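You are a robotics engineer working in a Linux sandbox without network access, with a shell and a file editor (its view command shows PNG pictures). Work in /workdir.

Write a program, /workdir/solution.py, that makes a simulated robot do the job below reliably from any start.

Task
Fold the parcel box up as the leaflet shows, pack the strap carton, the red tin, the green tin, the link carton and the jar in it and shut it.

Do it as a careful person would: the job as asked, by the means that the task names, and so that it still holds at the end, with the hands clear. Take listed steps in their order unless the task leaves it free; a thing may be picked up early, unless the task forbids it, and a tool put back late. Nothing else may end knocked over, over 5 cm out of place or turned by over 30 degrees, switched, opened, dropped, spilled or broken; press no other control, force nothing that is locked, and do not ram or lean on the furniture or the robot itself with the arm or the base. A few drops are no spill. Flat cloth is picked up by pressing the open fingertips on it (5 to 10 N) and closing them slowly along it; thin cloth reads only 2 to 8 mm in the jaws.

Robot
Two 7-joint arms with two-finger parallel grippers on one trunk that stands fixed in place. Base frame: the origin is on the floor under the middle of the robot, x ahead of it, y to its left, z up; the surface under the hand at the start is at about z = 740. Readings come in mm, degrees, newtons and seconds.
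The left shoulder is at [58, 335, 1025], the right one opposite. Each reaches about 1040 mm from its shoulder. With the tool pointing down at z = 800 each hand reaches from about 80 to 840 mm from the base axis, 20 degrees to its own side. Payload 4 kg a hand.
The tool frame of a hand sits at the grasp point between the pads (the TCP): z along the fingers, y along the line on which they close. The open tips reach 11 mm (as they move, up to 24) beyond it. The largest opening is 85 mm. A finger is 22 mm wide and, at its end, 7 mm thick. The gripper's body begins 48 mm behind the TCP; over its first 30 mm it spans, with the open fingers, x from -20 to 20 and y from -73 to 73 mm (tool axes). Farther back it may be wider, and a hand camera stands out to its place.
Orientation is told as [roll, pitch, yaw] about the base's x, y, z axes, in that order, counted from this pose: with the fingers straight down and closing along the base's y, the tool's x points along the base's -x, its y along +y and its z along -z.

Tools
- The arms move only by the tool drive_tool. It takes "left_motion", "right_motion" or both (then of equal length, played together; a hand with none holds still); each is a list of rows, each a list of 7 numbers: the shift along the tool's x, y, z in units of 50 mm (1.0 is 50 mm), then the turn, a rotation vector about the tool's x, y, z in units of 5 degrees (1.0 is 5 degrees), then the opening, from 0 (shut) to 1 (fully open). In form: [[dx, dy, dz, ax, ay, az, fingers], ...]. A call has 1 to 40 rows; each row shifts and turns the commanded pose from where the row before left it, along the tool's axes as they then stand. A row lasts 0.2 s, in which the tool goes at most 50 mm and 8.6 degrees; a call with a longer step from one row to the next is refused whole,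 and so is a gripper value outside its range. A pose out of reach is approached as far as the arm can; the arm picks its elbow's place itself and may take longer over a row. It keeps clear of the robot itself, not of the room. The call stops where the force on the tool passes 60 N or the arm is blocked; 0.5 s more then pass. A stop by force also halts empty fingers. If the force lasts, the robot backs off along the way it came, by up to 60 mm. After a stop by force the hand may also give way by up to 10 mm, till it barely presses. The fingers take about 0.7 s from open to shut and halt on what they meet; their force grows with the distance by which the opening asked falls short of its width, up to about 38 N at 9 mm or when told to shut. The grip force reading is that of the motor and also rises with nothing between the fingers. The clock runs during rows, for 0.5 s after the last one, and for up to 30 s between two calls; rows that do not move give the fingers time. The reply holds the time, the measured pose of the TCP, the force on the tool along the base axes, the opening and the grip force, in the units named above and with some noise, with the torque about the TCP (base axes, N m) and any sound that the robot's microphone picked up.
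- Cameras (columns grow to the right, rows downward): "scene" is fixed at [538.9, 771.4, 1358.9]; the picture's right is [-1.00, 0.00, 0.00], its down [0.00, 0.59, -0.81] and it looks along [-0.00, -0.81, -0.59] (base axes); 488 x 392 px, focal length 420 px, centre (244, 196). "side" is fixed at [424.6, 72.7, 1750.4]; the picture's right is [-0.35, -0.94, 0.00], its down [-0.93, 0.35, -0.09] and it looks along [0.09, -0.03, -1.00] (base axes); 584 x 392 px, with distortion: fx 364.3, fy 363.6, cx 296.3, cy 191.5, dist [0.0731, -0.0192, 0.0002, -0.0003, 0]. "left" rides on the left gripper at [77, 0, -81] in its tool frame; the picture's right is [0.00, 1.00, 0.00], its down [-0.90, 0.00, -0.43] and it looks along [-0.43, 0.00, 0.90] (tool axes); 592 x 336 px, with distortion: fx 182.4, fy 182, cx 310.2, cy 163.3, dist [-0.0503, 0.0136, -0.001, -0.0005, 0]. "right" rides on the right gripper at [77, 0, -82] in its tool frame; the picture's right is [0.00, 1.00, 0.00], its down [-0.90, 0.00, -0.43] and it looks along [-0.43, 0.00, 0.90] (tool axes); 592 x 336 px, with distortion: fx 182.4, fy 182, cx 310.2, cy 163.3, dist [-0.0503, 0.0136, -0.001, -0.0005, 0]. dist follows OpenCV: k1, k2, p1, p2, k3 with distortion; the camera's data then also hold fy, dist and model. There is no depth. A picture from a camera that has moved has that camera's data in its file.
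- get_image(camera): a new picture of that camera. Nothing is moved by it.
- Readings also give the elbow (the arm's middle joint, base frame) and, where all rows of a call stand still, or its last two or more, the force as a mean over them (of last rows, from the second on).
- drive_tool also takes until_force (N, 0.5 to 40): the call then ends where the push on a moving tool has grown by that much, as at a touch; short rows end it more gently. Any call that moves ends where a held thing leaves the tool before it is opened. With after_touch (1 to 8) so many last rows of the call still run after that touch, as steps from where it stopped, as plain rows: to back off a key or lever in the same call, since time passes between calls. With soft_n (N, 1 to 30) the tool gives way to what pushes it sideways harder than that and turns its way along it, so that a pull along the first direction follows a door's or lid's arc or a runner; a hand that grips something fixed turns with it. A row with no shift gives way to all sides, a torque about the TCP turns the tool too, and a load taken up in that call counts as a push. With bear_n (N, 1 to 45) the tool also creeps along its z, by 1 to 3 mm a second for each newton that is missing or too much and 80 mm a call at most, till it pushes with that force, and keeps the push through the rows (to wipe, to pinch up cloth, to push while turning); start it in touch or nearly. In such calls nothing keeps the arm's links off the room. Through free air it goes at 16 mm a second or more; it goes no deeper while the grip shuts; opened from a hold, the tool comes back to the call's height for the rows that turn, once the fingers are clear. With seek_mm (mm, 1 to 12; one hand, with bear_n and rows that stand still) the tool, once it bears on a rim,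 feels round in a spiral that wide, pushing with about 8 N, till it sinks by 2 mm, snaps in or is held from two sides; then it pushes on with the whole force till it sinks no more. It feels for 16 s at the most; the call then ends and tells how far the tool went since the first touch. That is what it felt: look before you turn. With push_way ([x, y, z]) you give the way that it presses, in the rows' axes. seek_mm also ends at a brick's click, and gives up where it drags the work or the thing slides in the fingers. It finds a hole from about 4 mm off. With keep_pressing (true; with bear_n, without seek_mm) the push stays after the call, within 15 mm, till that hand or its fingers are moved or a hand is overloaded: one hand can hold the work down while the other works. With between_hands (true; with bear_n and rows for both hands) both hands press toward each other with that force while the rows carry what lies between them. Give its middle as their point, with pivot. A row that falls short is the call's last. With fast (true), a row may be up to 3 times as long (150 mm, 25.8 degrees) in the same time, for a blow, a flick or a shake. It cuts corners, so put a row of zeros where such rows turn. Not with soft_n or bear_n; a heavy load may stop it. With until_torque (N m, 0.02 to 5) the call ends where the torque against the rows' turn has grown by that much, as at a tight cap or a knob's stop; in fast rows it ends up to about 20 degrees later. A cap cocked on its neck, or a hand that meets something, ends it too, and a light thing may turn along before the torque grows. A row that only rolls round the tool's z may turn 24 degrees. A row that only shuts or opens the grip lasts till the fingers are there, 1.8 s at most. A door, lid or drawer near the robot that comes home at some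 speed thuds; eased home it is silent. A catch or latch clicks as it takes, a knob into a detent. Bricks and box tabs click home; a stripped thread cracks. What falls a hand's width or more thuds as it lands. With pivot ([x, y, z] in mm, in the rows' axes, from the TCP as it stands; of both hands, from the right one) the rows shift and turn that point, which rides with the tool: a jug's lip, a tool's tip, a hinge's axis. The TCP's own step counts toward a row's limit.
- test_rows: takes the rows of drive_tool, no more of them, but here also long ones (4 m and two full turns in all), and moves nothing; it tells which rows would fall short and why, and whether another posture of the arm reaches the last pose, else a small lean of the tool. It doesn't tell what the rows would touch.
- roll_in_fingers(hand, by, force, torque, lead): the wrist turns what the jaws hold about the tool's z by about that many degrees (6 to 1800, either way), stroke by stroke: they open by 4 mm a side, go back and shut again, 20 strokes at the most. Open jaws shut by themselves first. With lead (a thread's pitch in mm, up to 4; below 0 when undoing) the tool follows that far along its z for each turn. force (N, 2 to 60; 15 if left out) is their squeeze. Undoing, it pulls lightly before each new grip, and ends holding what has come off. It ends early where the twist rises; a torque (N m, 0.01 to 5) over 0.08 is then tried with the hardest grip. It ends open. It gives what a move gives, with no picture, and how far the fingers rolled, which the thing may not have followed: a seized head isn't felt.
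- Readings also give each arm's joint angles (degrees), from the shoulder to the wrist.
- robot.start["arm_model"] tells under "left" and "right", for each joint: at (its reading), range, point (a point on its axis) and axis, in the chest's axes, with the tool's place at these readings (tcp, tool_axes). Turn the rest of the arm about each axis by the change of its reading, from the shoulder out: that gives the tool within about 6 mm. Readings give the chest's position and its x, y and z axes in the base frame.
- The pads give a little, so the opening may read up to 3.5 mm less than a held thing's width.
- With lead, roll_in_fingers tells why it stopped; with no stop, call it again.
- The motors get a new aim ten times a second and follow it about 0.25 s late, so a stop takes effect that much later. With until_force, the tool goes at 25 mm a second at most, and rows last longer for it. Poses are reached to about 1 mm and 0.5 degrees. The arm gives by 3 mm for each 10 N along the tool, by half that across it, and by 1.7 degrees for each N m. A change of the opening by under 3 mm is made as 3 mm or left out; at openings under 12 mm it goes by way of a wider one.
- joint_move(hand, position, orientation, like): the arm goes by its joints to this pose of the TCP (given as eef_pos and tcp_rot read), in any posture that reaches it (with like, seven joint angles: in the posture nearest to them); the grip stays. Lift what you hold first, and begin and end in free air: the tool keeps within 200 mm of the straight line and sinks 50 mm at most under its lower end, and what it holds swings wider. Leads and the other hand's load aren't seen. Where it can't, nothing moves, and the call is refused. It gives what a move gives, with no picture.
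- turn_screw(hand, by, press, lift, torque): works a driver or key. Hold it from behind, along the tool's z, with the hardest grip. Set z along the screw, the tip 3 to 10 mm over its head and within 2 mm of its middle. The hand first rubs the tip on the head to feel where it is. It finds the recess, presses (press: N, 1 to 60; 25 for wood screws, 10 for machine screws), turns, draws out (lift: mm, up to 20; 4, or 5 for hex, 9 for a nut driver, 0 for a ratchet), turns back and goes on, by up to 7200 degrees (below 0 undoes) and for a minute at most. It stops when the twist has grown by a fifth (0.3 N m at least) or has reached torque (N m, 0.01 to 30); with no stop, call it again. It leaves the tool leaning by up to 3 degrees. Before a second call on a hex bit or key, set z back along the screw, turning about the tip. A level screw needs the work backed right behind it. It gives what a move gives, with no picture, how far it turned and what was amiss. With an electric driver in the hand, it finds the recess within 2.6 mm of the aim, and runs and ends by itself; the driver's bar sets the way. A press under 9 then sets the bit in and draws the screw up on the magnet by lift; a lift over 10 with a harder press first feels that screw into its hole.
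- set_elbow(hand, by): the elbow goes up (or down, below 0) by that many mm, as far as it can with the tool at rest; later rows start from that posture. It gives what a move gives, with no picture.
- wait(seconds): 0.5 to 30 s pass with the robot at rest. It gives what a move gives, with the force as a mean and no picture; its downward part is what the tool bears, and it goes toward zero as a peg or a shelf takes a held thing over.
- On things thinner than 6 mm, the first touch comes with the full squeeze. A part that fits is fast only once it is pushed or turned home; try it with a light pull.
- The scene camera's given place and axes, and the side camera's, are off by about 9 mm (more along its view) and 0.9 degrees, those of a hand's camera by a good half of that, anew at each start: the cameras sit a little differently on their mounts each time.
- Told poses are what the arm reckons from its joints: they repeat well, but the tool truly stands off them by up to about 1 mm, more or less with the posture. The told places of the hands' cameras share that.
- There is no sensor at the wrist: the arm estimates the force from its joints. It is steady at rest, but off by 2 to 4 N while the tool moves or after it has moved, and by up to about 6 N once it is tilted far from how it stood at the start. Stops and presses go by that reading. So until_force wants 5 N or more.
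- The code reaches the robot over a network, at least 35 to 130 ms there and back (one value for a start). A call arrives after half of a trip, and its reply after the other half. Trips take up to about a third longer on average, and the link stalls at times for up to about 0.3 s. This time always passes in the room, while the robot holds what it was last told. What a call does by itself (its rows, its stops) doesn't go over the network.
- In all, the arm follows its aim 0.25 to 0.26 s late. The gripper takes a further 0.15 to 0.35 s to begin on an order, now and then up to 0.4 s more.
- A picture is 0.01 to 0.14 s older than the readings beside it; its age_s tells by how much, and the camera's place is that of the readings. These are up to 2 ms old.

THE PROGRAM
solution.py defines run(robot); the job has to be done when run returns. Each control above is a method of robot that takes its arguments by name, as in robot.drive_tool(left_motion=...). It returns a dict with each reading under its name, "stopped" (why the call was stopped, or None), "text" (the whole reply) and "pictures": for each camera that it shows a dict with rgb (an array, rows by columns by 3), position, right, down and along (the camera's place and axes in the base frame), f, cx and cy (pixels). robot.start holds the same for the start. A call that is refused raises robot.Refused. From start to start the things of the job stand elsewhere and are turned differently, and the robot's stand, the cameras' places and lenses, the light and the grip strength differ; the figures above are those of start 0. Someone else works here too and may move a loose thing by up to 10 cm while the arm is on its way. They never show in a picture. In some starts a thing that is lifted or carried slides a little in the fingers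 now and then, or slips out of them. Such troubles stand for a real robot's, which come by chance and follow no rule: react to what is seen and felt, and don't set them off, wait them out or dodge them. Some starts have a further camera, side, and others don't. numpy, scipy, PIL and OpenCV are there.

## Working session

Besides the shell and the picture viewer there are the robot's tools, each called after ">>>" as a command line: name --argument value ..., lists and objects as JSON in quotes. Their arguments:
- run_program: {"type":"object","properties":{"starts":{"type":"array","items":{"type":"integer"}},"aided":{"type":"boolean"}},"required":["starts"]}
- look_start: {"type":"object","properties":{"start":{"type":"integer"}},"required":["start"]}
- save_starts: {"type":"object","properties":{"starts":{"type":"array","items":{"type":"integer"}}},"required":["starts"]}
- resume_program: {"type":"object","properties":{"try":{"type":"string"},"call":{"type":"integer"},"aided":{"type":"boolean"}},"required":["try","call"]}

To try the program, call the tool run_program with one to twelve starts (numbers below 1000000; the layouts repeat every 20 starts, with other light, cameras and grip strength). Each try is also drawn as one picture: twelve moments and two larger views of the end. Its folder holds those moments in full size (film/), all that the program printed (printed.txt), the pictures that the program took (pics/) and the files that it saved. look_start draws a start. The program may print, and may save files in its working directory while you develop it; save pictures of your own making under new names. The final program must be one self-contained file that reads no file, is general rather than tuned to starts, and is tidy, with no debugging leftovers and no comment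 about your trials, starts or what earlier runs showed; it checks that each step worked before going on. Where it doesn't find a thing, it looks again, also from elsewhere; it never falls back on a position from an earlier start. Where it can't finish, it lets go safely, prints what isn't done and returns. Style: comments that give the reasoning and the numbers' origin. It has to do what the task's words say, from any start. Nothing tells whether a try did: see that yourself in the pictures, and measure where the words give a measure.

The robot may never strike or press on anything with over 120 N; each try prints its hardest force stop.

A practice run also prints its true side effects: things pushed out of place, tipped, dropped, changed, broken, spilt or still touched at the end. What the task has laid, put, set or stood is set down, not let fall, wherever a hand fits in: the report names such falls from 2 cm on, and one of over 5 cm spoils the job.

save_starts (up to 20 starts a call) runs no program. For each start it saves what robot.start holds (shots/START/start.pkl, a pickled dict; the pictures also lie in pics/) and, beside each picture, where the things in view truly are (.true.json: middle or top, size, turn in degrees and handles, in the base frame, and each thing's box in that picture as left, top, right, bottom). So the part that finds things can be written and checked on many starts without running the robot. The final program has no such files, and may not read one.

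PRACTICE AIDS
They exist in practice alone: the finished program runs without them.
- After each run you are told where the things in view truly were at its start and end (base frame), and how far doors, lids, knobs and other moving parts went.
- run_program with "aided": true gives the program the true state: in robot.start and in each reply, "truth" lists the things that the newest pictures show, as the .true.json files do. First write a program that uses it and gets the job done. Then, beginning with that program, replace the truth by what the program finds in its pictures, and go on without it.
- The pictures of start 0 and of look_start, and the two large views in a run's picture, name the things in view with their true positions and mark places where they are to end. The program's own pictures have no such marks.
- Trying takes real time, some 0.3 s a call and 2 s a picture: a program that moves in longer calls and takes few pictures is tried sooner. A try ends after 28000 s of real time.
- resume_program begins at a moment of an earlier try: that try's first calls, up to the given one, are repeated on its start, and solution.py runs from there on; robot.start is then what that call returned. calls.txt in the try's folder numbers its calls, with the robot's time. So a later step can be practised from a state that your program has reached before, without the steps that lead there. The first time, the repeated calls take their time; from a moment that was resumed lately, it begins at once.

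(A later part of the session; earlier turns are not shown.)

```bash
cd /workdir/w; cat p/d_job.py
```

```text
# ---------------------------------------------------------------------------------------------
# Finding the box.
# ---------------------------------------------------------------------------------------------
TABLE = 740.0                            # as the task tells it; a touch checks it
TRIES = 5
SIDES = (-1, 1)


def across(y):
    """A wall shows against the table only from across the box, so there is an outlook on each side."""
    return [(-70, y, 0), (70, y, 0)]


class Frame:
    """The box's axes as one hand sees them: x is mirrored, if need be, to point to that hand's side."""

    def __init__(self, box, side):
        self.box, self.side = box, side
        self.hand = "left" if side * sind(box.yaw) > 0 else "right"
        self.other = OTHER[self.hand]
        self.ahead = 90 if sind(box.yaw) < 0 else 270      # the heading that leads away from the robot

    @classmethod
    def of(cls, box, hand):
        return cls(box, 1 if SIGN[hand] * sind(box.yaw) > 0 else -1)

    def way(self, angle):
        """The heading in the base frame of a heading in this one."""
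        return self.box.yaw + (angle if self.side > 0 else 180 - angle)

    def point(self, x, y, z=0.0):
        return self.box.world((self.side * x, y, z))

    def local(self, point):
        return self.box.local(point) * [self.side, 1, 1]

    def pose(self, x, y, z, camera, *leans, gap=0.0):
        """leans: pairs of degrees and the heading toward which the tool's top leans."""
        lean = sum((tilt * level(self.way(toward)) for tilt, toward in leans), np.zeros(3))
        return Pose(self.point(x, y, z), self.way(camera), lean, gap)


class Room:
    """The table's near edge, and how far each place on the table is from anything but the box."""

    def __init__(self, views, box):
        self.grid = Grid((560, 0, box.origin[2]), 560, 4.0)
        points = self.grid.points()
        bare, own = np.zeros((2, self.grid.size, self.grid.size), bool)
        for view in views:
            card, table = view.kinds(points)
            bare |= table
            own |= cv2.dilate(view.shadow(box.solids(), self.grid) & card, np.ones((3, 3), np.uint8)) > 0
        own |= self.grid.draw(box.solids()) > 0
        # The near edge: a line through the first bare cells of most columns.
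        solid = cv2.morphologyEx(bare.astype(np.uint8), cv2.MORPH_OPEN, np.ones((5, 5), np.uint8))
        columns = np.flatnonzero(solid.any(0) & (np.abs(points[0, :, 1]) < 450))
        first = points[solid.argmax(0)[columns], columns, :2]
        half = len(first) // 2
        slope = np.median((first[-half:, 0] - first[:half, 0]) / (first[-half:, 1] - first[:half, 1]))
        self.edge = np.poly1d([slope, np.percentile(first[:, 0] - slope * first[:, 1], 35)])
        taken = ~bare & ~own & (self.inside(points) > 8)
        # Specks under 12 mm are noise. What is over 75 mm across may be tall: a leaflet, or a wall.
        self.to_any, self.to_tall = (self.grid.cell * cv2.distanceTransform(1 - cv2.morphologyEx(
            taken.astype(np.uint8), cv2.MORPH_OPEN, np.ones((cells, cells), np.uint8)), cv2.DIST_L2, 5)
            for cells in (3, 19))

    def inside(self, points):
        """How far points lie beyond the near edge."""
        return points[..., 0] - self.edge(points[..., 1])

    def clearance(self, points, tall=False):
        return self.grid.read(self.to_tall if tall else self.to_any, np.atleast_2d(points))


class Eyes:
    """Moves the hands through free air, takes pictures with them and keeps track of the box."""

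    def __init__(self, rig):
        self.rig, self.table = rig, TABLE
        self.mounts = {h: np.zeros(6) for h in HANDS}
        self.box = self.room = None
        self.doubts = {}                             # creases under work, with the range they may be in
        self.outlooks = across(20)                   # from where those creases show: x, y and camera heading
        self.ceiling = 110.0                         # fingertips at this height clear the whole box

    def nearer_hand(self, y=0.0):
        """The hand on whose side of the robot a point of the box's middle line lies."""
        return "left" if self.box.world((0, y, 0))[1] > 0 else "right"

    def travel(self, hand, goal, height=None):
        """Through free air to a pose. The arm's error there is taken out for the moves that follow."""
        self.rig.fly(hand, goal, self.table + (height or self.ceiling), still=1)
        error = np.linalg.norm(self.rig.lag(hand))
        if error > 3 and np.linalg.norm(self.rig.force(hand)) > 10:
            raise Hitch("something is in the hand's way")
        if error > 1.2:
            self.rig.aim[hand] = self.rig.pose(hand)
            self.rig.move(hand, goal)

    def lift(self, hand):
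        """Lets go of any card and takes the hand off the work along its fingers, so that it drags nothing."""
        if self.rig.aim[hand].tip[2] < self.table + self.ceiling - 1:
            here = self.rig.pose(hand)
            if self.rig.gap(hand) > here.gap + 1.5:
                here = here.but(gap=min(self.rig.gap(hand) + 22, STROKE))
                self.rig.move(hand, here, still=4)
            self.rig.move(hand, here.but(-15 * here.axes[:, 2]), step=8)

    def withdraw(self, hand):
        """Parks a hand at its own side, out of the other's way and view."""
        goal = Pose((380, 440 * SIGN[hand], self.table + 220), 0)
        if np.linalg.norm(self.rig.aim[hand].tip - goal.tip) > 20:
            self.lift(hand)
            self.rig.fly(hand, goal, self.table + self.ceiling)
            self.rig.set_posture(hand)

    def picture(self, hand):
        picture = self.rig.robot.get_image(camera=hand)["pictures"][hand]
        return View(picture, self.table, self.mounts[hand], self.room and self.room.edge, self.rig.gap(hand))

    def look(self, hand, spot, camera=0.0, height=320.0):
        """A picture from about above a spot, or from as near to that as the arm gets."""
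        # The camera looks 25 degrees toward the fingers, so it stands back a little.
        pose = Pose(np.array([*spot[:2], self.table + height - CAMERA_UP])
                    + level(camera) * (0.22 * height - CAMERA_OUT), camera)
        self.rig.fly(hand, self.rig.in_reach(hand, pose), self.table + self.ceiling, still=3)
        return self.picture(hand)                    # the still rows: a picture may be 0.14 s old

    def survey(self):
        """Finds the flat blank, feels for the table and calibrates both hand cameras."""
        views = [View(picture, TABLE) for picture in self.rig.last["pictures"].values()]
        for hand in HANDS:
            self.rig.set_posture(hand)
        for attempt in range(TRIES):
            self.box = search(views, Box((520, 0, self.table), 0), np.arange(0, 360, 5), 300)
            near = self.nearer_hand()
            self.withdraw(OTHER[near])
            if not attempt:
                self.feel_table(near)
            views = []
            for hand in (near, OTHER[near]):
                self.mounts[hand][:] = 0
                self.withdraw(OTHER[hand])
                # Views from all round and from two heights tell the mount from the blank's place.
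                for camera, height in ((0, 330), (-100, 250), (-170, 330), (80, 280)):
                    views.append(self.look(hand, self.box.world((0, 55, 0)), camera * SIGN[hand], height))
            self.box, share = fit(views, search(views, self.box, np.arange(-6, 7, 2), 40), calibrate=True)
            if share > 0.9:
                self.room = Room(views, self.box)
                return
            views = views[-4:]
        raise Hitch("the blank was not found")

    def feel_table(self, hand):
        above = Pose(self.box.world((0, 0, 30)), 0)
        self.travel(hand, above)
        self.rig.move(hand, above.but(-Z * 55), step=5, until_force=12)
        felt = self.rig.pose(hand).tip[2] - CARD
        self.rig.move(hand, above, step=10, still=3)
        self.rig.aim[hand] = self.rig.pose(hand)     # the stop left the commanded pose a little off
        if abs(felt - TABLE) > 2.5:                  # the arm's own error is over 1 mm
            self.table = self.box.origin[2] = felt

    def read(self, views):
        """Fits the box to pictures: where it was, else near there, else wherever it may have been pushed."""
        best = (self.box, 0.0)
        for reach, turns in ((0, ()), (20, range(-6, 7, 3)), (140, range(-40, 41, 5))):
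            box = search(views, self.box, turns, reach)
            for _ in range(2):
                for name, (low, high) in self.doubts.items():
                    box = scan(views, box, name, np.arange(low, high + 1, 3))
                slack = {name: 4.0 if name in self.doubts else 1.5 for name, angle in box.angles.items() if angle}
                box, share = fit(views, box, slack)
            best = max(best, (box, share), key=lambda found: found[1])
            if best[1] > 0.93:
                break
        return best

    def locate(self):
        """Brings the box's place and angles up to date, looking again from elsewhere if need be."""
        hand = self.nearer_hand()
        self.lift(hand)
        self.withdraw(OTHER[hand])
        views = []
        for turn, higher in ((0, 190), (-60, 230), (50, 260)):
            views += [self.look(hand, Frame.of(self.box, hand).point(x, y), (camera + turn) * SIGN[hand],
                                self.ceiling + higher)
                      for x, y, camera in self.outlooks]
            box, share = self.read(views)
            if share > 0.8:
                break
        if share < 0.55:
            raise Hitch("the box was not found")
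        self.box = box
```

```bash
cd /workdir/w; cat p/e_fold.py
```

```text
# ---------------------------------------------------------------------------------------------
# Folding.
# ---------------------------------------------------------------------------------------------
# A crease that is held at an angle for 6 s comes to rest at 0.6 of it.
SETTLE, KEEP = 6.5, 0.6
GIVE = 9.0                               # arms and card give: a crease bends that much less than asked
HALF_X, HALF_Y = 11.0, 7.0               # the shut fingertips' half size along the tool's x and y
STIFFNESS = 3.0                          # N for each mm that the tool is asked into a thing


def lowest(pose):
    """How far the fingertips' lowest corner lies under their middle."""
    return HALF_X * abs(pose.axes[2, 0]) + (HALF_Y + pose.gap / 2) * abs(pose.axes[2, 1])


def standing(pose):
    """The pose raised so that its lowest corner is where its middle was."""
    return pose.but(Z * lowest(pose))


class Folder(Eyes):
    """The steps of the leaflet."""

    def attempt(self, what, step, *arguments):
        """Runs a step until it reports that it worked. After a hitch the box is looked at afresh."""
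        self.doubts, self.outlooks, lost = {}, across(20), False
        for number in range(TRIES):
            try:
                if lost:
                    self.locate()
                    lost = False
                if step(*arguments, number):
                    return
            except (Hitch, self.rig.robot.Refused) as hitch:
                print(f"{what}: {hitch}")
                lost = True
        raise Hitch(f"{what} did not work")

    def begin(self, frame, waiting):
        """Takes the working hand to where it waits, clear of the place that the other will hold."""
        self.withdraw(frame.other)
        self.travel(frame.hand, waiting)

    def hold(self, hand, pose, force, bias=(0, 0, 0), height=None):
        """Sets a hand on the card and presses. bias loads it against the push that is to come."""
        pose = standing(pose)
        self.travel(hand, pose.but(Z * 5), height)
        self.rig.move(hand, pose.but(-Z * force / STIFFNESS), step=3, still=3)
        # A leaning hand is softer, so the rest of the way goes by the force that the first part gave.
        scale = force / max(self.rig.force(hand)[2], force / 2)
        self.rig.move(hand, pose.but(bias - Z * scale * force / STIFFNESS), step=3, still=2)
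        if self.rig.force(hand)[2] < 0.4 * force:
            raise Hitch("the holding hand found nothing to press on")

    def reaching_lean(self, frame, x, y):
        """The least lean toward its own side with which a hand reaches a spot on the table."""
        return next((tilt for tilt in range(0, 22, 2)
                     if self.rig.span(frame.hand, frame.pose(x, y, 0, 0, (tilt, 0))) < FARTHEST), 22)

    def pusher(self, frame, crease, outward, lean=0.0, flank=False):
        """Poses of the shut fingers by where their face is: how far out from a crease, and how high.

        The face is a finger's back, which takes least room but has a ledge 6 mm from the tip, or
        else the flat flank. The fingers lean in a little, so that this face meets the table.
        """
        camera = outward if flank else 0 if outward % 180 else frame.ahead

        def at(out, z):
            x, y, _ = np.array([*crease, 0]) + level(outward) * (out + (HALF_X if flank else HALF_Y))
            return standing(frame.pose(x, y, z, camera, (1, outward + 180), (lean, 0)))
        return at

    def lift_edge(self, hand, at, depth, way, push, number):
        """Lifts a flat panel's edge along a way, given as (out, z, share of the push), and lets it down again.

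        No finger gets under 3 mm card, but friction lifts an edge that is pushed inward, with push N.
        Tells whether the edge was still felt at the top.
        """
        outward, start = at(1, 0).tip - at(0, 0).tip, depth + 5 + 3 * (number % 3)
        self.travel(hand, at(start + 2, 6))
        self.rig.move(hand, at(start, -5), step=3, still=1)
        self.rig.move(hand, at(depth - 12, -5), step=4, still=2)
        preload = 12 * float(np.clip((push + 2 * number) / max(self.rig.force(hand) @ outward, 1), 1, push / 11))
        self.rig.move(hand, at(depth - preload, -4), step=4, still=1)
        self.rig.move(hand, *[at(out - preload * share, z) for out, z, share in way], step=4.5, still=1)
        felt = self.rig.lag(hand) @ outward > 2.5
        self.rig.wait(4)
        top = way[-1][1]
        self.rig.move(hand, at(depth - 6, top + 4), at(depth + 14, top - 4), step=10)
        return felt

    def bend_panel(self, hand, at, depth, angle):
        """Gets under a panel that stands off the table, bends it to an angle and lets it set."""
        arm, scale = 0.72 * depth, depth / WALL
        self.rig.move(hand, at(depth + 8, 5), step=12)
        self.rig.move(hand, at(depth - 2, 6), at(30.5 * scale, 17 * scale), at(15.5 * scale, 25 * scale),
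                      *[at(arm * cosd(a) - 1.5 * sind(a), 1.5 + arm * sind(a) + 1.5 * cosd(a))
                        for a in np.linspace(90, angle, 6)], step=4.5)
        self.rig.wait(SETTLE)
        self.rig.move(hand, at(0, depth), at(20, depth + 15), step=10)

    def crease(self, hand, name, at, depth, angle, number):
        """Folds a side, a wing or the flap while the other hand holds."""
        self.doubts[name] = (0, 120)
        if self.box.angles.get(name, 0) < 15:
            # Lifted to about 50 degrees, it springs back to about 25. The flap has the longest crease.
            self.lift_edge(hand, at, depth, [(depth * cosd(a), 0.3 + (depth - 7) * sind(a) + min(a / 3, 2), 1 - a / 120)
                                             for a in range(4, 49, 4)], 24 if name == "flap" else 19, number)
        else:
            self.travel(hand, at(depth + 8, depth))
        self.bend_panel(hand, at, depth, angle)
        self.box.angles[name] = KEEP * (angle - GIVE)

    def freest(self, frame, spots):
        """The first of some spots for the fingers that has room around it, else the one with most."""
        room = self.room.clearance([frame.point(*spot) for spot in spots])
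        return spots[int(np.argmax(np.minimum(room, 30)))]

    def hold_across(self, frame, x, y, bias=0.0):
        """The other hand presses with two fingertips, so that the card can't turn, leaning out of the way."""
        self.hold(frame.other, frame.pose(x, y, CARD, 0, (25, 180), gap=51), 34, bias * level(frame.way(0)))

    def fold_side(self, side, number):
        """Beyond about 140 degrees the ears meet the flat walls and bend back, so the side stops there."""
        frame, name = Frame(self.box, side), ("side", side)
        _, y = self.freest(frame, [(165, y) for y in (0, -15, 15, -30, 30, -45, 45)])
        self.begin(frame, frame.pose(175, y, 130, frame.ahead))
        self.hold_across(frame, -45, y)
        self.crease(frame.hand, name, self.pusher(frame, (SIDE_X, y), 0), WALL, 160, number)
        self.doubts.update({(ear, side): (-45, 6) for ear in ("front ear", "back ear")})
        self.locate()
        return self.box.angles[name] > 75

    def fold_ears(self, side, number):
        """The ears stand upright on the side; the fingers sweep each of them round, inward.

        They push low down and flat on: higher up they would tip the side in and jam the ear on the card.
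        """
        frame = Frame(self.box, side)
        names = {-1: ("front ear", side), 1: ("back ear", side)}
        self.doubts = {**{name: (-45, 120) for name in names.values()}, ("side", side): (60, 105)}
        self.begin(frame, frame.pose(175, 0, 130, frame.ahead))
        self.hold_across(frame, -45, 0)
        for end, name in names.items():
            now = self.box.angles.get(name, 0)
            if now > 70:
                continue

            def at(a, z=8.0):
                along, behind = np.array([-sind(a), end * cosd(a)]), np.array([cosd(a), end * sind(a)])
                x, y = [SIDE_X, end * EAR_Y] + 36 * along + (HALF_X + CARD / 2) * behind
                return frame.pose(x, y, z, end * max(a, 0) + 180 * (end * sind(frame.ahead) < 0))
            self.travel(frame.hand, at(min(now, 0) - 25, 60), 70)
            self.rig.move(frame.hand, *[at(a) for a in np.linspace(min(now, 0) - 25, 145, 20)], step=9)
            self.rig.wait(SETTLE)
            self.rig.move(frame.hand, *[at(a) for a in range(130, 69, -15)], at(70, 70), step=12)
            self.box.angles[name] = 87
        # The ears' sweep leaves the side leaning out; it stays where it is pushed, within a few degrees.
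        square = self.pusher(frame, (SIDE_X, 0), 0)
        self.travel(frame.hand, square(25, 28), 70)
        self.rig.move(frame.hand, square(-0.5, 28), step=4, still=4)
        self.rig.move(frame.hand, square(25, 28), step=12)
        self.locate()
        return min(self.box.angles[name] for name in names.values()) > 65

    def plan_slide(self, ideal, spots, supported):
        """The best place near the ideal x to which the box slides without touching anything.

        spots need room for the fingers there, and the supported points must be on the table.
        """
        box, room = self.box, self.room
        rim = box.carry(RIM_PANEL, RIM_PLACE)
        rim = box.local(rim[rim[:, 2] < self.table + 30][::3])
        askew = wrap(2 * (box.yaw + 90)) / 2
        options = []
        for turn in np.linspace(0, -askew, 1 + int(abs(askew) / 4)):
            for dx in range(-200, 201, 10):
                for dy in range(-140, 141, 20):
                    goal = box.but(shift=(dx, dy), turn=turn)
                    cost = (abs(goal.origin[0] - ideal) + 0.5 * abs(goal.origin[1]) + 3 * abs(askew + turn)
                            + 0.15 * np.hypot(dx, dy) + 20 * bool(dx or dy or turn)
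                            + 20 * max(0, 15 - room.inside(goal.world([*supported, *spots])).min())
                            + 10 * max(0, 30 - room.clearance(goal.world(spots)).min()))
                    options.append((cost, dx, dy, turn))
        # What already lies close to the card may stay so, but mustn't come closer.
        least = np.minimum(room.clearance(box.world(rim)) - 2, 8)
        for _, dx, dy, turn in sorted(options):
            way = [box.but(shift=(dx * t, dy * t), turn=turn * t).world(rim) for t in np.linspace(1, 0, 12, False)]
            if all(np.all(room.clearance(points) >= least) for points in way):
                return box.but(shift=(dx, dy), turn=turn)
        return box

    def map_room(self):
        """Looks to both sides of the box for what stands there now."""
        views = []
        for hand in HANDS:
            self.withdraw(OTHER[hand])
            views += [self.look(hand, self.box.world((0, 50, 0)) + Y * SIGN[hand] * out, camera * SIGN[hand], 380)
                      for out, camera in ((150, -90), (40, 0))]
        box, share = self.read(views)
        if share > 0.55:
            self.box = box
        self.room = Room(views, self.box)

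    def slide(self, ideal, spots, supported, number):
        """Takes the box by a side wall and slides it to where the next steps are in reach."""
        self.map_room()
        goal = self.plan_slide(ideal, np.array(spots, float), np.array(supported, float))
        start, turn = self.box, goal.yaw - self.box.yaw
        if np.linalg.norm(goal.origin - start.origin) < 5 and abs(turn) < 2:
            return True
        hand = "left" if start.origin[1] + goal.origin[1] > 0 else "right"
        self.withdraw(OTHER[hand])

        def grip(t, z=22.0, gap=0.0):
            frame = Frame.of(start.but(shift=(goal.origin - start.origin) * t, turn=turn * t), hand)
            return frame.pose(SIDE_X, 10, z, frame.ahead, gap=gap)
        self.travel(hand, grip(0, 60, 36))
        self.rig.move(hand, grip(0, gap=36), step=12)
        self.rig.move(hand, grip(0), still=4)
        self.rig.move(hand, *[grip(t) for t in np.linspace(0.2, 1, 5)], step=10, still=1)
        self.rig.move(hand, grip(1, gap=30), still=4)
        self.box = goal
        self.locate()
        return np.linalg.norm(self.box.origin - goal.origin) < 20 or number > 0

    def roll_front(self, frame):
        """Rolls the front wall, its top and the inner wall over the ears, and stays on the inner wall."""
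        hand, lean = frame.hand, self.reaching_lean(frame, 0, -180)
        at = self.pusher(frame, (0, -BASE_Y), 270, lean, flank=True)
        self.begin(frame, at(105, 130))
        self.hold(frame.other, frame.pose(-15, 52, CARD, -30, (30, 150)), 30, -10 * level(frame.way(90)))
        if self.box.angles.get("front", 0) < 25:
            # A first lift curls the card, so that its edge then meets the fingers 15 mm from their tip.
            curl = [(90, 12, 1), (86, 26, 1), (79, 34, 0.8), (71, 41, 0.7)]
            if not any(self.lift_edge(hand, at, -FRONT_EDGE - BASE_Y, curl, 19, number) for number in range(3)):
                raise Hitch("the card's edge did not come up")
            self.rig.move(hand, at(98, 1), step=12)
            # The edge then rides on the fingers' face, up and over. Pushed lower down, the front
            # wall would go past upright and lever the sides apart.
            way = [at(88 * cosd(a) - 12, 88 * sind(a) - 4.5 - a / 12) for a in np.linspace(4, 75, 13)]
            way += [at(-8, 78), at(-26, 76), at(-40, 64)]
        else:
            # Once it has been rolled and let go, it stays curled, with its edge some 65 mm up.
            self.travel(hand, at(75, 50))
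            way = [at(35, 58), at(10, 64), at(-12, 64), at(-30, 58)]
        self.rig.move(hand, *way, standing(frame.pose(0, -33, 47, 270, (max(12, lean), 0))), step=5)
        here = self.rig.aim[frame.other]
        self.rig.move(frame.other, here.but(8 * level(frame.way(90)) - 14 * here.axes[:, 2]), step=20)
        self.rig.move(frame.other, here.but(-60 * level(frame.way(0)) + 120 * Z))

    def lock_front(self, frame):
        """One hand squeezes both walls together, which sets the tabs over their slots; the other presses."""
        def pinch(y, z, gap):
            return frame.pose(-62, y, z, 180, (12, 180), gap=gap)

        def finger(x, y, z):
            return frame.pose(x, y, z, 270, (12, 0))
        # The inner finger first comes down close to the fold, which squares the narrow top and pushes
        # the ears down. Else the inner wall would bend over them and leave the tabs too high.
        self.travel(frame.other, pinch(-65.5, 62, 23))
        self.rig.move(frame.other, pinch(-65.5, 36, 23), step=3, still=2)
        self.rig.move(frame.hand, finger(0, -28, 36), finger(0, -26, 19), step=4)
        # The squeeze needs the lever of the wall's edge, and follows that edge down its arc.
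        self.rig.move(frame.other, pinch(-62, 50, 30), pinch(-53, 50, 54), pinch(-53, 20, 54), step=8)
        self.rig.move(frame.other, pinch(-56, 14, 43), pinch(-59, 9, 32), pinch(-61, 8, 25), step=2, still=1)
        # The tabs may dig into the base on their way. With the base held down, the rising grip draws them clear.
        self.rig.move(frame.hand, finger(0, -22, 12), finger(0, -22, -9), step=6)
        self.rig.move(frame.other, pinch(-64, 9, 14), pinch(-65, 9, 0), step=2, still=4)
        for z in (14, 19, 24, 29):
            if self.rig.gap(frame.other) > 12.5:
                self.rig.move(frame.other, pinch(-65, z, 0), step=2, still=5)
        self.rig.move(frame.other, pinch(-65, 9, 0), step=3)
        self.rig.move(frame.hand, finger(0, -24, 80), finger(35, -64, 80), step=15)
        self.hold(frame.hand, finger(35, -64, 47), 35, height=80)
        self.rig.move(frame.other, pinch(-65, 2, 0), step=3)
        self.rig.move(frame.other, pinch(-65, 9, 40), still=5)
        self.rig.move(frame.other, pinch(-65, 110, 40))

    def fold_front(self, number):
        frame = Frame.of(self.box, self.nearer_hand(-120))
        self.doubts = {"front": (0, 90)}
        pressed = self.box.angles.get("front", 0) > 80
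        if pressed:                                  # it stands, but a tab has not been heard to take
            self.withdraw(frame.other)
            for x in (58, -58):
                self.hold(frame.hand, frame.pose(x, -64, 46, 0), 38, height=70)
                self.lift(frame.hand)
        else:
            self.rig.clicks = 0
            self.roll_front(frame)
            self.lock_front(frame)
            self.box.angles["front"] = 90 if self.rig.clicks else 50
        self.locate()
        return self.box.angles["front"] > 80 and (self.rig.clicks >= 2 or pressed)

    def fold_wing(self, side, number):
        frame, name = Frame(self.box, side), ("wing", side)
        self.outlooks = across(150)
        _, y = self.freest(frame, [(153, y) for y in (189, 178, 200, 168, 210)])
        self.begin(frame, frame.pose(165, y, 130, frame.ahead))
        self.hold_across(frame, -30, y, 5)
        self.crease(frame.hand, name, self.pusher(frame, (WING_X, y), 0), TUCK, 162 + 3 * number, number)
        self.locate()
        return self.box.angles[name] > 84

    def lid_frame(self):
        """The frame of the hand that is nearer to the flap, and where along the flap it works."""
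        frame = Frame.of(self.box, self.nearer_hand(FLAP_Y))
        x = next((x for x in (0, 20, 40) if not self.reaching_lean(frame, x, 292)), 55)
        return frame, x, self.reaching_lean(frame, x, 292)

    def fold_flap(self, number):
        """The flap is left short of square: its spring against the front wall keeps the lid shut."""
        frame, x, lean = self.lid_frame()
        at = self.pusher(frame, (x, FLAP_Y), 90, lean)
        self.outlooks = across(FLAP_Y + 60 * sind(self.box.yaw))     # the camera then stands over the crease
        self.begin(frame, at(TUCK + 7, 130))
        self.hold(frame.other, frame.pose(x - 10, 145, CARD, 20, (30, 200)), 42, 8 * level(frame.way(90)))
        self.crease(frame.hand, "flap", at, TUCK, 114 + 2 * number, number)
        self.locate()
        return self.box.angles["flap"] > 58

    def hold_front(self, frame):
        """The other hand grips the front wall, so that the box can neither turn nor tip."""
        grip = frame.pose(-55, -65.5, 18, 180, (12, 180))
        self.travel(frame.other, grip.but(Z * 44, gap=36))
        self.rig.move(frame.other, grip.but(gap=36), step=12)
        self.rig.move(frame.other, grip, still=5)
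        self.rig.move(frame.other, grip.but(-3 * Z))

    def hold_corner(self, frame):
        """The other hand presses on a front corner, where the lid and its wings pass it."""
        self.hold(frame.other, frame.pose(-110, -61, 40.5, 180, (20, 180)), 22)

    @staticmethod
    def on_lid(back, lid, out=LID):
        """y and z of the point on the lid's outer face that lies out mm from its crease."""
        both = back + lid
        return (BASE_Y + WALL * cosd(back) + out * cosd(both) + CARD / 2 * sind(both),
                CARD / 2 + WALL * sind(back) + out * sind(both) - CARD / 2 * cosd(both))

    def swing_lid(self, frame, x, lean, lid):
        """Pushes the back wall upright and the lid on to an angle, lets both set and eases off."""
        def at(y, z):
            # The camera's side of the fingers is straight for 70 mm, so the lid's edge slides along it.
            return frame.pose(x, y + HALF_X, z, 90, (1.5, 270), (lean, 0))
        now = self.box.angles["back"], self.box.angles["lid"]
        y, z = self.on_lid(*now)
        self.travel(frame.hand, at(min(y + 28, 252), max(z - 40, 8)))
        # The fingers rise faster than the lid's edge: friction then pulls the lid straight, not crooked.
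        way = [at(y, z - below) for back, below in zip(np.linspace(now[0], 90, 7), np.linspace(36, 10, 7))
               for y, z in [self.on_lid(back, now[1] + 6)] if z - below > 8]
        over = [at(*self.on_lid(90, a, 116)) for a in (25, 45, lid) if now[1] + 10 < a <= lid]
        self.rig.move(frame.hand, *way, *over, step=8)
        self.rig.wait(SETTLE)
        self.box.angles.update(back=KEEP * 90, lid=KEEP * lid)
        away = [at(*self.on_lid(back, KEEP * lid, 116)) for back in (85, 70, 55, 42)]
        self.rig.move(frame.hand, *over[-2::-1], *away, away[-1].but(z=self.table + self.ceiling), step=10)

    def raise_back(self, number):
        """Lifts the lid by its flap, which creases the back wall, then pushes that wall upright."""
        self.doubts = {"back": (0, 90), "lid": (-9, 60)}
        frame, x, lean = self.lid_frame()
        self.begin(frame, frame.pose(x, FLAP_Y, self.ceiling, 0, (lean, 0)))
        self.hold_front(frame)
        self.ceiling = 215.0
        if self.box.angles.get("back", 0) < 12:
            def pinch(a, gap, out=0.0, up=0.0):
                y, z = self.on_lid(a, 0)
                return frame.pose(x, y + out, z + 14 + up, 0, (a / 3, 270), (lean, 0), gap=gap)
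            self.travel(frame.hand, pinch(0, 46, 4, 40))
            self.rig.move(frame.hand, pinch(0, 46, 4), step=12)
            self.rig.move(frame.hand, pinch(0, 0), still=4)
            self.rig.move(frame.hand, *[pinch(a, 0) for a in range(5, 46, 5)], step=10)
            self.rig.wait(SETTLE)
            self.rig.move(frame.hand, *[pinch(a, 0) for a in (38, 31, 24)], step=10)
            self.rig.move(frame.hand, pinch(24, 46), still=4)
            self.rig.move(frame.hand, pinch(24, 46, 4, 60), step=15)
            self.box.angles.update(back=18, lid=0)
        self.swing_lid(frame, x, lean, 0)
        self.locate()
        return self.box.angles["back"] > 35

    def fold(self):
        for side in SIDES:
            self.attempt("folding a side", self.fold_side, side)
        for side in SIDES[::-1]:
            self.attempt("folding two ears", self.fold_ears, side)
        facing = sind(self.box.yaw) < 0              # the front wall is toward the robot
        self.attempt("sliding the box", self.slide, 440 if facing else 490, [(0, -182, 0)],
                     [(x, y, 0) for x in (-80, 80) for y in (-145, 110)])
        self.attempt("folding the front", self.fold_front)
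        self.attempt("sliding the box", self.slide, 410 if facing else 560,
                     [(-153, 189, 0), (153, 189, 0), (-40, 292, 0), (40, 292, 0)],
                     [(x, y, 0) for x in (-100, 100) for y in (-60, 260)])
        for side in SIDES:
            self.attempt("folding a wing", self.fold_wing, side)
        self.attempt("folding the flap", self.fold_flap)
        self.attempt("raising the back wall", self.raise_back)
```

```bash
cd /workdir/w; cat p/f_pack.py
```

```text
# ---------------------------------------------------------------------------------------------
# Packing and shutting.
# ---------------------------------------------------------------------------------------------
SQUEEZE = 12.0                           # asked that much narrower than a thing, the grip is at its hardest
CARRY = 58.0                             # a carried thing's foot: 13 mm over the walls, in case it slides
HOVER = 75.0                             # the fingertips' height for a close look


def hull(pose):
    """Points on the lowest faces of the fingers, of the gripper's body and of the camera."""
    tips = tip_length(pose.gap)
    points = [(x, s * (pose.gap / 2 + out), tips) for x in (-11, 11) for s in SIDES for out in (0, 14)]
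    points += [(x, y, -48) for x in (-20, 20) for y in np.linspace(-73, 73, 7)]
    points += [(x, y, -70) for x in (-35, 50, 75, 100) for y in (-30, 0, 30)]
    return pose.tcp + np.array(points) @ pose.axes.T


def headroom(pose, obstacles):
    """How close a hand passes to any of some points on its way straight down to a pose."""
    apart = hull(pose)[:, None] - obstacles
    apart[..., 2] = np.maximum(apart[..., 2], 0)
    return np.linalg.norm(apart, axis=-1).min()


def sight(pose, point, obstacles):
    """How close the hand camera's line of sight to a point passes to any of some points above that one."""
    ray = pose.tcp + pose.axes @ [CAMERA_OUT, 0, tip_length(0) - CAMERA_UP] - point
    apart = obstacles[obstacles[:, 2] > point[2] + 10] - point
    return np.linalg.norm(apart - np.outer(np.clip(apart @ ray / (ray @ ray), 0, 1), ray), axis=1).min()


class Packer(Folder):
    """Packs the things and shuts the lid."""

    def __init__(self, rig):
        super().__init__(rig)
        self.views, self.packed, self.overviews = [], {}, 0

    def overview(self):
        """Pictures of the table all round the box; each time they are taken from somewhat other places."""
        self.views, self.overviews = [], self.overviews + 1
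        aside = self.overviews % 3 - 1
        for hand in HANDS:
            self.withdraw(OTHER[hand])
            # From this height the fingertips clear the standing leaflets, which are 265 mm high.
            self.views += [self.look(hand, (x, SIGN[hand] * (y - 50 * abs(aside))),
                                     SIGN[hand] * (camera + 40 * aside), 400)
                           for x, y, camera in ((300, 260, 0), (620, 300, -45), (700, 220, 45))]
        self.room = Room(self.views, self.box)

    def in_box(self, thing, hand):
        """Looks where the box is, and where a thing stands on its floor: its foot and yaw, or None."""
        self.withdraw(OTHER[hand])
        view = self.look(hand, self.box.world((0, -20, 0)), 0, self.ceiling + CAMERA_UP)
        box, share = self.read([view])
        if share > 0.9:
            self.box = box
        else:
            self.locate()
        misfit, foot, yaw = thing.spot(view, self.box.world((0, 0, CARD)), 110, alone=False)
        inside = np.all(np.abs(self.box.local(foot)[:2]) < [SIDE_X - 10, BASE_Y - 10])
        return (foot, yaw) if misfit < 1 and inside else None

    def find(self, thing, afresh):
        """Where a thing stands on the table, as well as the overview tells."""
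        for again in range(TRIES):
            if again or afresh or not self.views:
                self.overview()
            misfit, foot, yaw = min((thing.spot(view, np.array([*view.eye[:2], self.table]), 340)
                                     for view in self.views), key=lambda found: found[0])
            if misfit < 0.75:                        # stricter than the close look: there is more to mistake
                return foot, yaw
        raise Hitch("it was not found")

    def berth(self, thing):
        return self.box.world((*thing.place, CARD)), self.box.yaw + thing.turn

    def plan(self, thing, foot, yaw, hands=HANDS):
        """The hand, the camera's heading at the thing and in the box, and the pitch that keeps both in reach."""
        obstacles = np.concatenate([self.box.carry(RIM_PANEL, RIM_PLACE),
                                    *[other.solid(*found) for other, found in self.packed.items()]])

        def cost(hand, foot, camera, pitch, margin):
            pose = thing.grip(foot, camera, pitch, margin)
            spans = [self.rig.span(hand, pose.but(Z * z)) for z in (0, HOVER)]
            roll = abs(wrap(camera - heading(pose.wrist - self.rig.shoulder[hand])))
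            return (20 * max(0, NEAREST - min(spans), max(spans) - FARTHEST) + 0.03 * roll + max(0, roll - 140)
                    + 5 * max(0, margin - headroom(pose, obstacles)))
        berth, turn = self.berth(thing)
        options = []
        for hand in hands:
            for pitch in (0, -7, 7, -14, 14):
                put = min((cost(hand, berth, camera, pitch, 5), camera) for camera in (turn, turn + 180))
                for camera in range(0, 360, 15) if thing.round else (yaw, yaw + 180):
                    fingers = foot + np.outer(SIDES, level(camera + 90)) * (thing.width / 2 + 22)
                    above = thing.grip(foot, camera, pitch, 12).but(z=self.table + HOVER)
                    crowding = (3 * max(0, 14 - self.room.clearance(fingers).min())
                                + 3 * max(0, 15 - self.room.clearance(hull(above), tall=True).min())
                                + 3 * max(0, 30 - sight(above, foot + Z * thing.height, obstacles)))
                    options.append((put[0] + cost(hand, foot, camera, pitch, 12) + crowding + 2 * abs(pitch)
                                    + 30 * (SIGN[hand] * foot[1] < 0), hand, camera, put[1] - turn, pitch))
        return min(options)[1:]

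    def pick(self, thing, foot, yaw):
        """Grips a thing after a close look. Gives the hand, and the flip and pitch that it will have in the box."""
        for _ in range(TRIES):
            hand, camera, flip, pitch = self.plan(thing, foot, yaw)
            self.withdraw(OTHER[hand])
            self.lift(hand)
            self.travel(hand, thing.grip(foot, camera, pitch, 12).but(z=self.table + HOVER))
            self.rig.wait(0.5)
            view, expected = self.picture(hand), (foot, yaw)
            misfit, foot, yaw = thing.spot(view, foot, 130, alone=foot[2] == self.table)
            if misfit > 1:
                raise Hitch("it is no longer where it was")
            foot, yaw = thing.measure(view, foot, yaw)
            turn = 0 if thing.round else wrap(2 * (yaw - expected[1])) / 2
            if np.linalg.norm(foot - expected[0]) < 12 and abs(turn) < 12:
                break
        grip = thing.grip(foot, camera + turn, pitch, 12 if foot[2] == self.table else 5)
        self.rig.move(hand, grip.but(z=foot[2] + thing.height + 30))
        self.rig.move(hand, grip, step=8, until_force=8)
        if self.rig.last["stopped"]:
            raise Hitch("a finger came down on something")
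        grip = thing.grip(foot, camera + turn, pitch, 0)
        self.rig.move(hand, grip.opened(thing.width - SQUEEZE), still=6)
        if not self.holds(hand, thing):
            raise Hitch("the fingers missed it")
        return hand, flip, pitch

    def holds(self, hand, thing):
        """The pads give, so the gap may read up to 3.5 mm too narrow."""
        return -5 < self.rig.gap(hand) - thing.width < 3

    def carry(self, hand, thing, goal):
        """Takes a held thing low and round the open lid to above a pose."""
        start, height = self.rig.aim[hand], self.table + CARRY + thing.height - BITE
        self.rig.move(hand, start.but(z=height), step=15, laden=True)
        x, y, _ = self.box.local(start.tip)
        if y > 40 and abs(x) + y > 190:
            wide = np.copysign(max(abs(x), WING_X + 75), x)
            self.rig.move(hand, *[Pose([*self.box.world((wide, along, 0))[:2], height], start.camera, start.lean, start.gap)
                                  for along in (y, 0)], step=25, laden=True)
        self.rig.fly(hand, goal.but(z=height), height, step=25, still=3, laden=True)
        if not self.holds(hand, thing):
            raise Hitch("it slipped out")

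    def set_down(self, hand, thing, goal):
        """Lowers a held thing till it stands, and lets go."""
        self.rig.move(hand, goal.but(z=self.rig.aim[hand].tip[2]), laden=True)
        self.rig.move(hand, goal.but(-6 * Z), step=5, until_force=7, laden=True)
        here = self.rig.pose(hand)
        # One that slid in the fingers stands early too, but by less than any thing is high.
        if here.tip[2] > goal.tip[2] + 15:
            raise Hitch("it came down on something")
        self.rig.move(hand, here.opened(thing.width + 10), still=5)
        self.rig.move(hand, here.opened(thing.width + 10).but(z=self.table + HOVER), step=15)

    def bring(self, thing, hand, flip, pitch):
        """Sets a held thing in its place. If that fails with it still in the fingers, it is put back."""
        source = self.rig.aim[hand]

        def goal():
            foot, turn = self.berth(thing)
            return thing.grip(foot, turn + flip, pitch, 0).opened(source.gap)
        try:
            self.carry(hand, thing, goal())
            # This close, a picture is less exact than the last look was, but it shows if the box was moved.
            box, share = self.read([self.picture(hand)])
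            if share > 0.8 and np.linalg.norm(box.origin - self.box.origin) + 2 * abs(box.yaw - self.box.yaw) > 6:
                self.box = box
            self.set_down(hand, thing, goal())
        except Hitch:
            if self.holds(hand, thing):
                self.carry(hand, thing, source)
                self.set_down(hand, thing, source)
            raise

    def stow(self, thing, number):
        """Finds a thing, takes it to its place and looks whether it is there."""
        # After a hitch it may have slipped into the box.
        found = number and self.in_box(thing, self.nearer_hand())
        if not found or np.linalg.norm(found[0] - self.berth(thing)[0]) > 9:
            hand, flip, pitch = self.pick(thing, *found or self.find(thing, number))
            self.bring(thing, hand, flip, pitch)
            found = self.in_box(thing, hand)
        if found:
            self.packed[thing] = found
        return bool(found)

    def tilt_lid(self, frame):
        """Sets the crease between the back wall and the lid, which then rests at about 35 degrees."""
        lean = self.reaching_lean(frame, -15, 235)
        self.begin(frame, frame.pose(-15, 200, self.ceiling, 90, (lean, 0)))
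        self.hold_corner(frame)
        self.swing_lid(frame, -15, lean, 64)
        self.locate()

    def tuck_flap(self, frame):
        """One finger pushes the lid down while the other bends the flap in, till it is behind the front wall."""
        def span(front, back, z):
            return frame.pose(0, (front + back) / 2, z, 0, gap=back - front)

        def behind(back, lid, out):
            y, z = self.on_lid(back, lid, out)
            return span(y - STROKE, y, z + 3)
        back, lid = self.box.angles["back"], self.box.angles["lid"]
        first = behind(back - 14, lid - 6, 112).but(z=behind(back, lid, 108).tip[2])
        self.begin(frame, first.but(z=self.table + self.ceiling))
        self.hold_corner(frame)
        self.rig.move(frame.hand, first, step=15)
        # The finger slides toward the crease as the lid comes down, so that the other passes the flap.
        way = [behind(b, max(a, lid + 3), out) for b, a, out in (
            (back + 10, 38, 112), (80, 38, 110), (90, 40, 100), (90, 50, 88), (90, 60, 76), (90, 68, 66))]
        self.rig.move(frame.hand, *way, step=8)
        # The flap then points straight down, 14 mm inside the front wall, and is let go as it enters.
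        for front, z in ((-69, 72), (-59, 72), (-52, 72), (-52, 66), (-53, 60), (-57, 55), (-69, 53)):
            self.rig.move(frame.hand, span(front, 6, z), step=3, still=2)
        # Only friction holds the lid, and not before its crease has set, so it is kept down till then.
        self.rig.move(frame.hand, span(-75, 6, 53), span(-75, 6, 42), step=3, until_force=15)
        self.rig.wait(SETTLE)
        self.rig.move(frame.hand, span(-75, 6, 60), span(-75, 6, 160), step=8)
        self.box.angles.update(back=88, lid=90)
        self.doubts["flap"] = (-30, 120)
        self.locate()

    def press_lid(self, frame):
        """Presses the lid's edge home, a little past level."""
        self.withdraw(frame.other)
        self.travel(frame.hand, frame.pose(0, -45, 90, 0), 110)
        self.rig.move(frame.hand, frame.pose(0, -45, 43, 0), step=3, until_force=20)
        self.rig.wait(SETTLE)
        self.rig.move(frame.hand, frame.pose(0, -45, 70, 0), step=4)
        self.box.angles.update(back=88, lid=92)
        self.locate()

    def ajar(self):
        """The lid's angle to the level. Under 15 degrees the flap's edge is below the front wall's top."""
        return 180 - self.box.angles["back"] - self.box.angles["lid"]

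    def shut(self, number):
        self.doubts.update(back=(24, 96), lid=(-9, 99))
        self.outlooks = [(-70, 20, 0), (200, 0, 90)]                 # only a slanting view shows a lid that is ajar
        if self.box.angles["lid"] < 25:
            self.tilt_lid(Frame.of(self.box, self.nearer_hand()))
        if self.ajar() > 15 and self.box.angles["flap"] > 45:
            self.tuck_flap(Frame.of(self.box, self.nearer_hand()))
        if self.ajar() <= 15:
            self.press_lid(Frame.of(self.box, self.nearer_hand()))
        return self.ajar() < 6

    def pack(self):
        if self.box.origin[0] > 600:                 # the front wall is on the far side, at the end of the reach
            # The raised lid mustn't come to hang over a thing, or close beside it.
            self.attempt("sliding the box", self.slide, 540,
                         [(x, y, 0) for x in (-120, -60, 0, 60, 120) for y in (90, 130)],
                         [(x, y, 0) for x in (-100, 100) for y in (-60, 90)])
        for thing in THINGS:
            self.attempt("packing the " + thing.name, self.stow, thing)
        self.attempt("shutting the lid", self.shut)


def run(robot):
    job = Packer(Rig(robot))
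    stages = {"finding the blank": job.survey, "folding the box": job.fold, "packing and shutting it": job.pack}
    try:
        for stage in list(stages):
            stages[stage]()
            del stages[stage]
    except (Hitch, robot.Refused) as hitch:
        print(f"Gave up, since {hitch}. Not done: {', '.join(stages)}.")
    for hand in HANDS:
        try:
            job.withdraw(hand)
        except (Hitch, robot.Refused) as hitch:
            print(f"The {hand} hand could not be taken clear: {hitch}")
```

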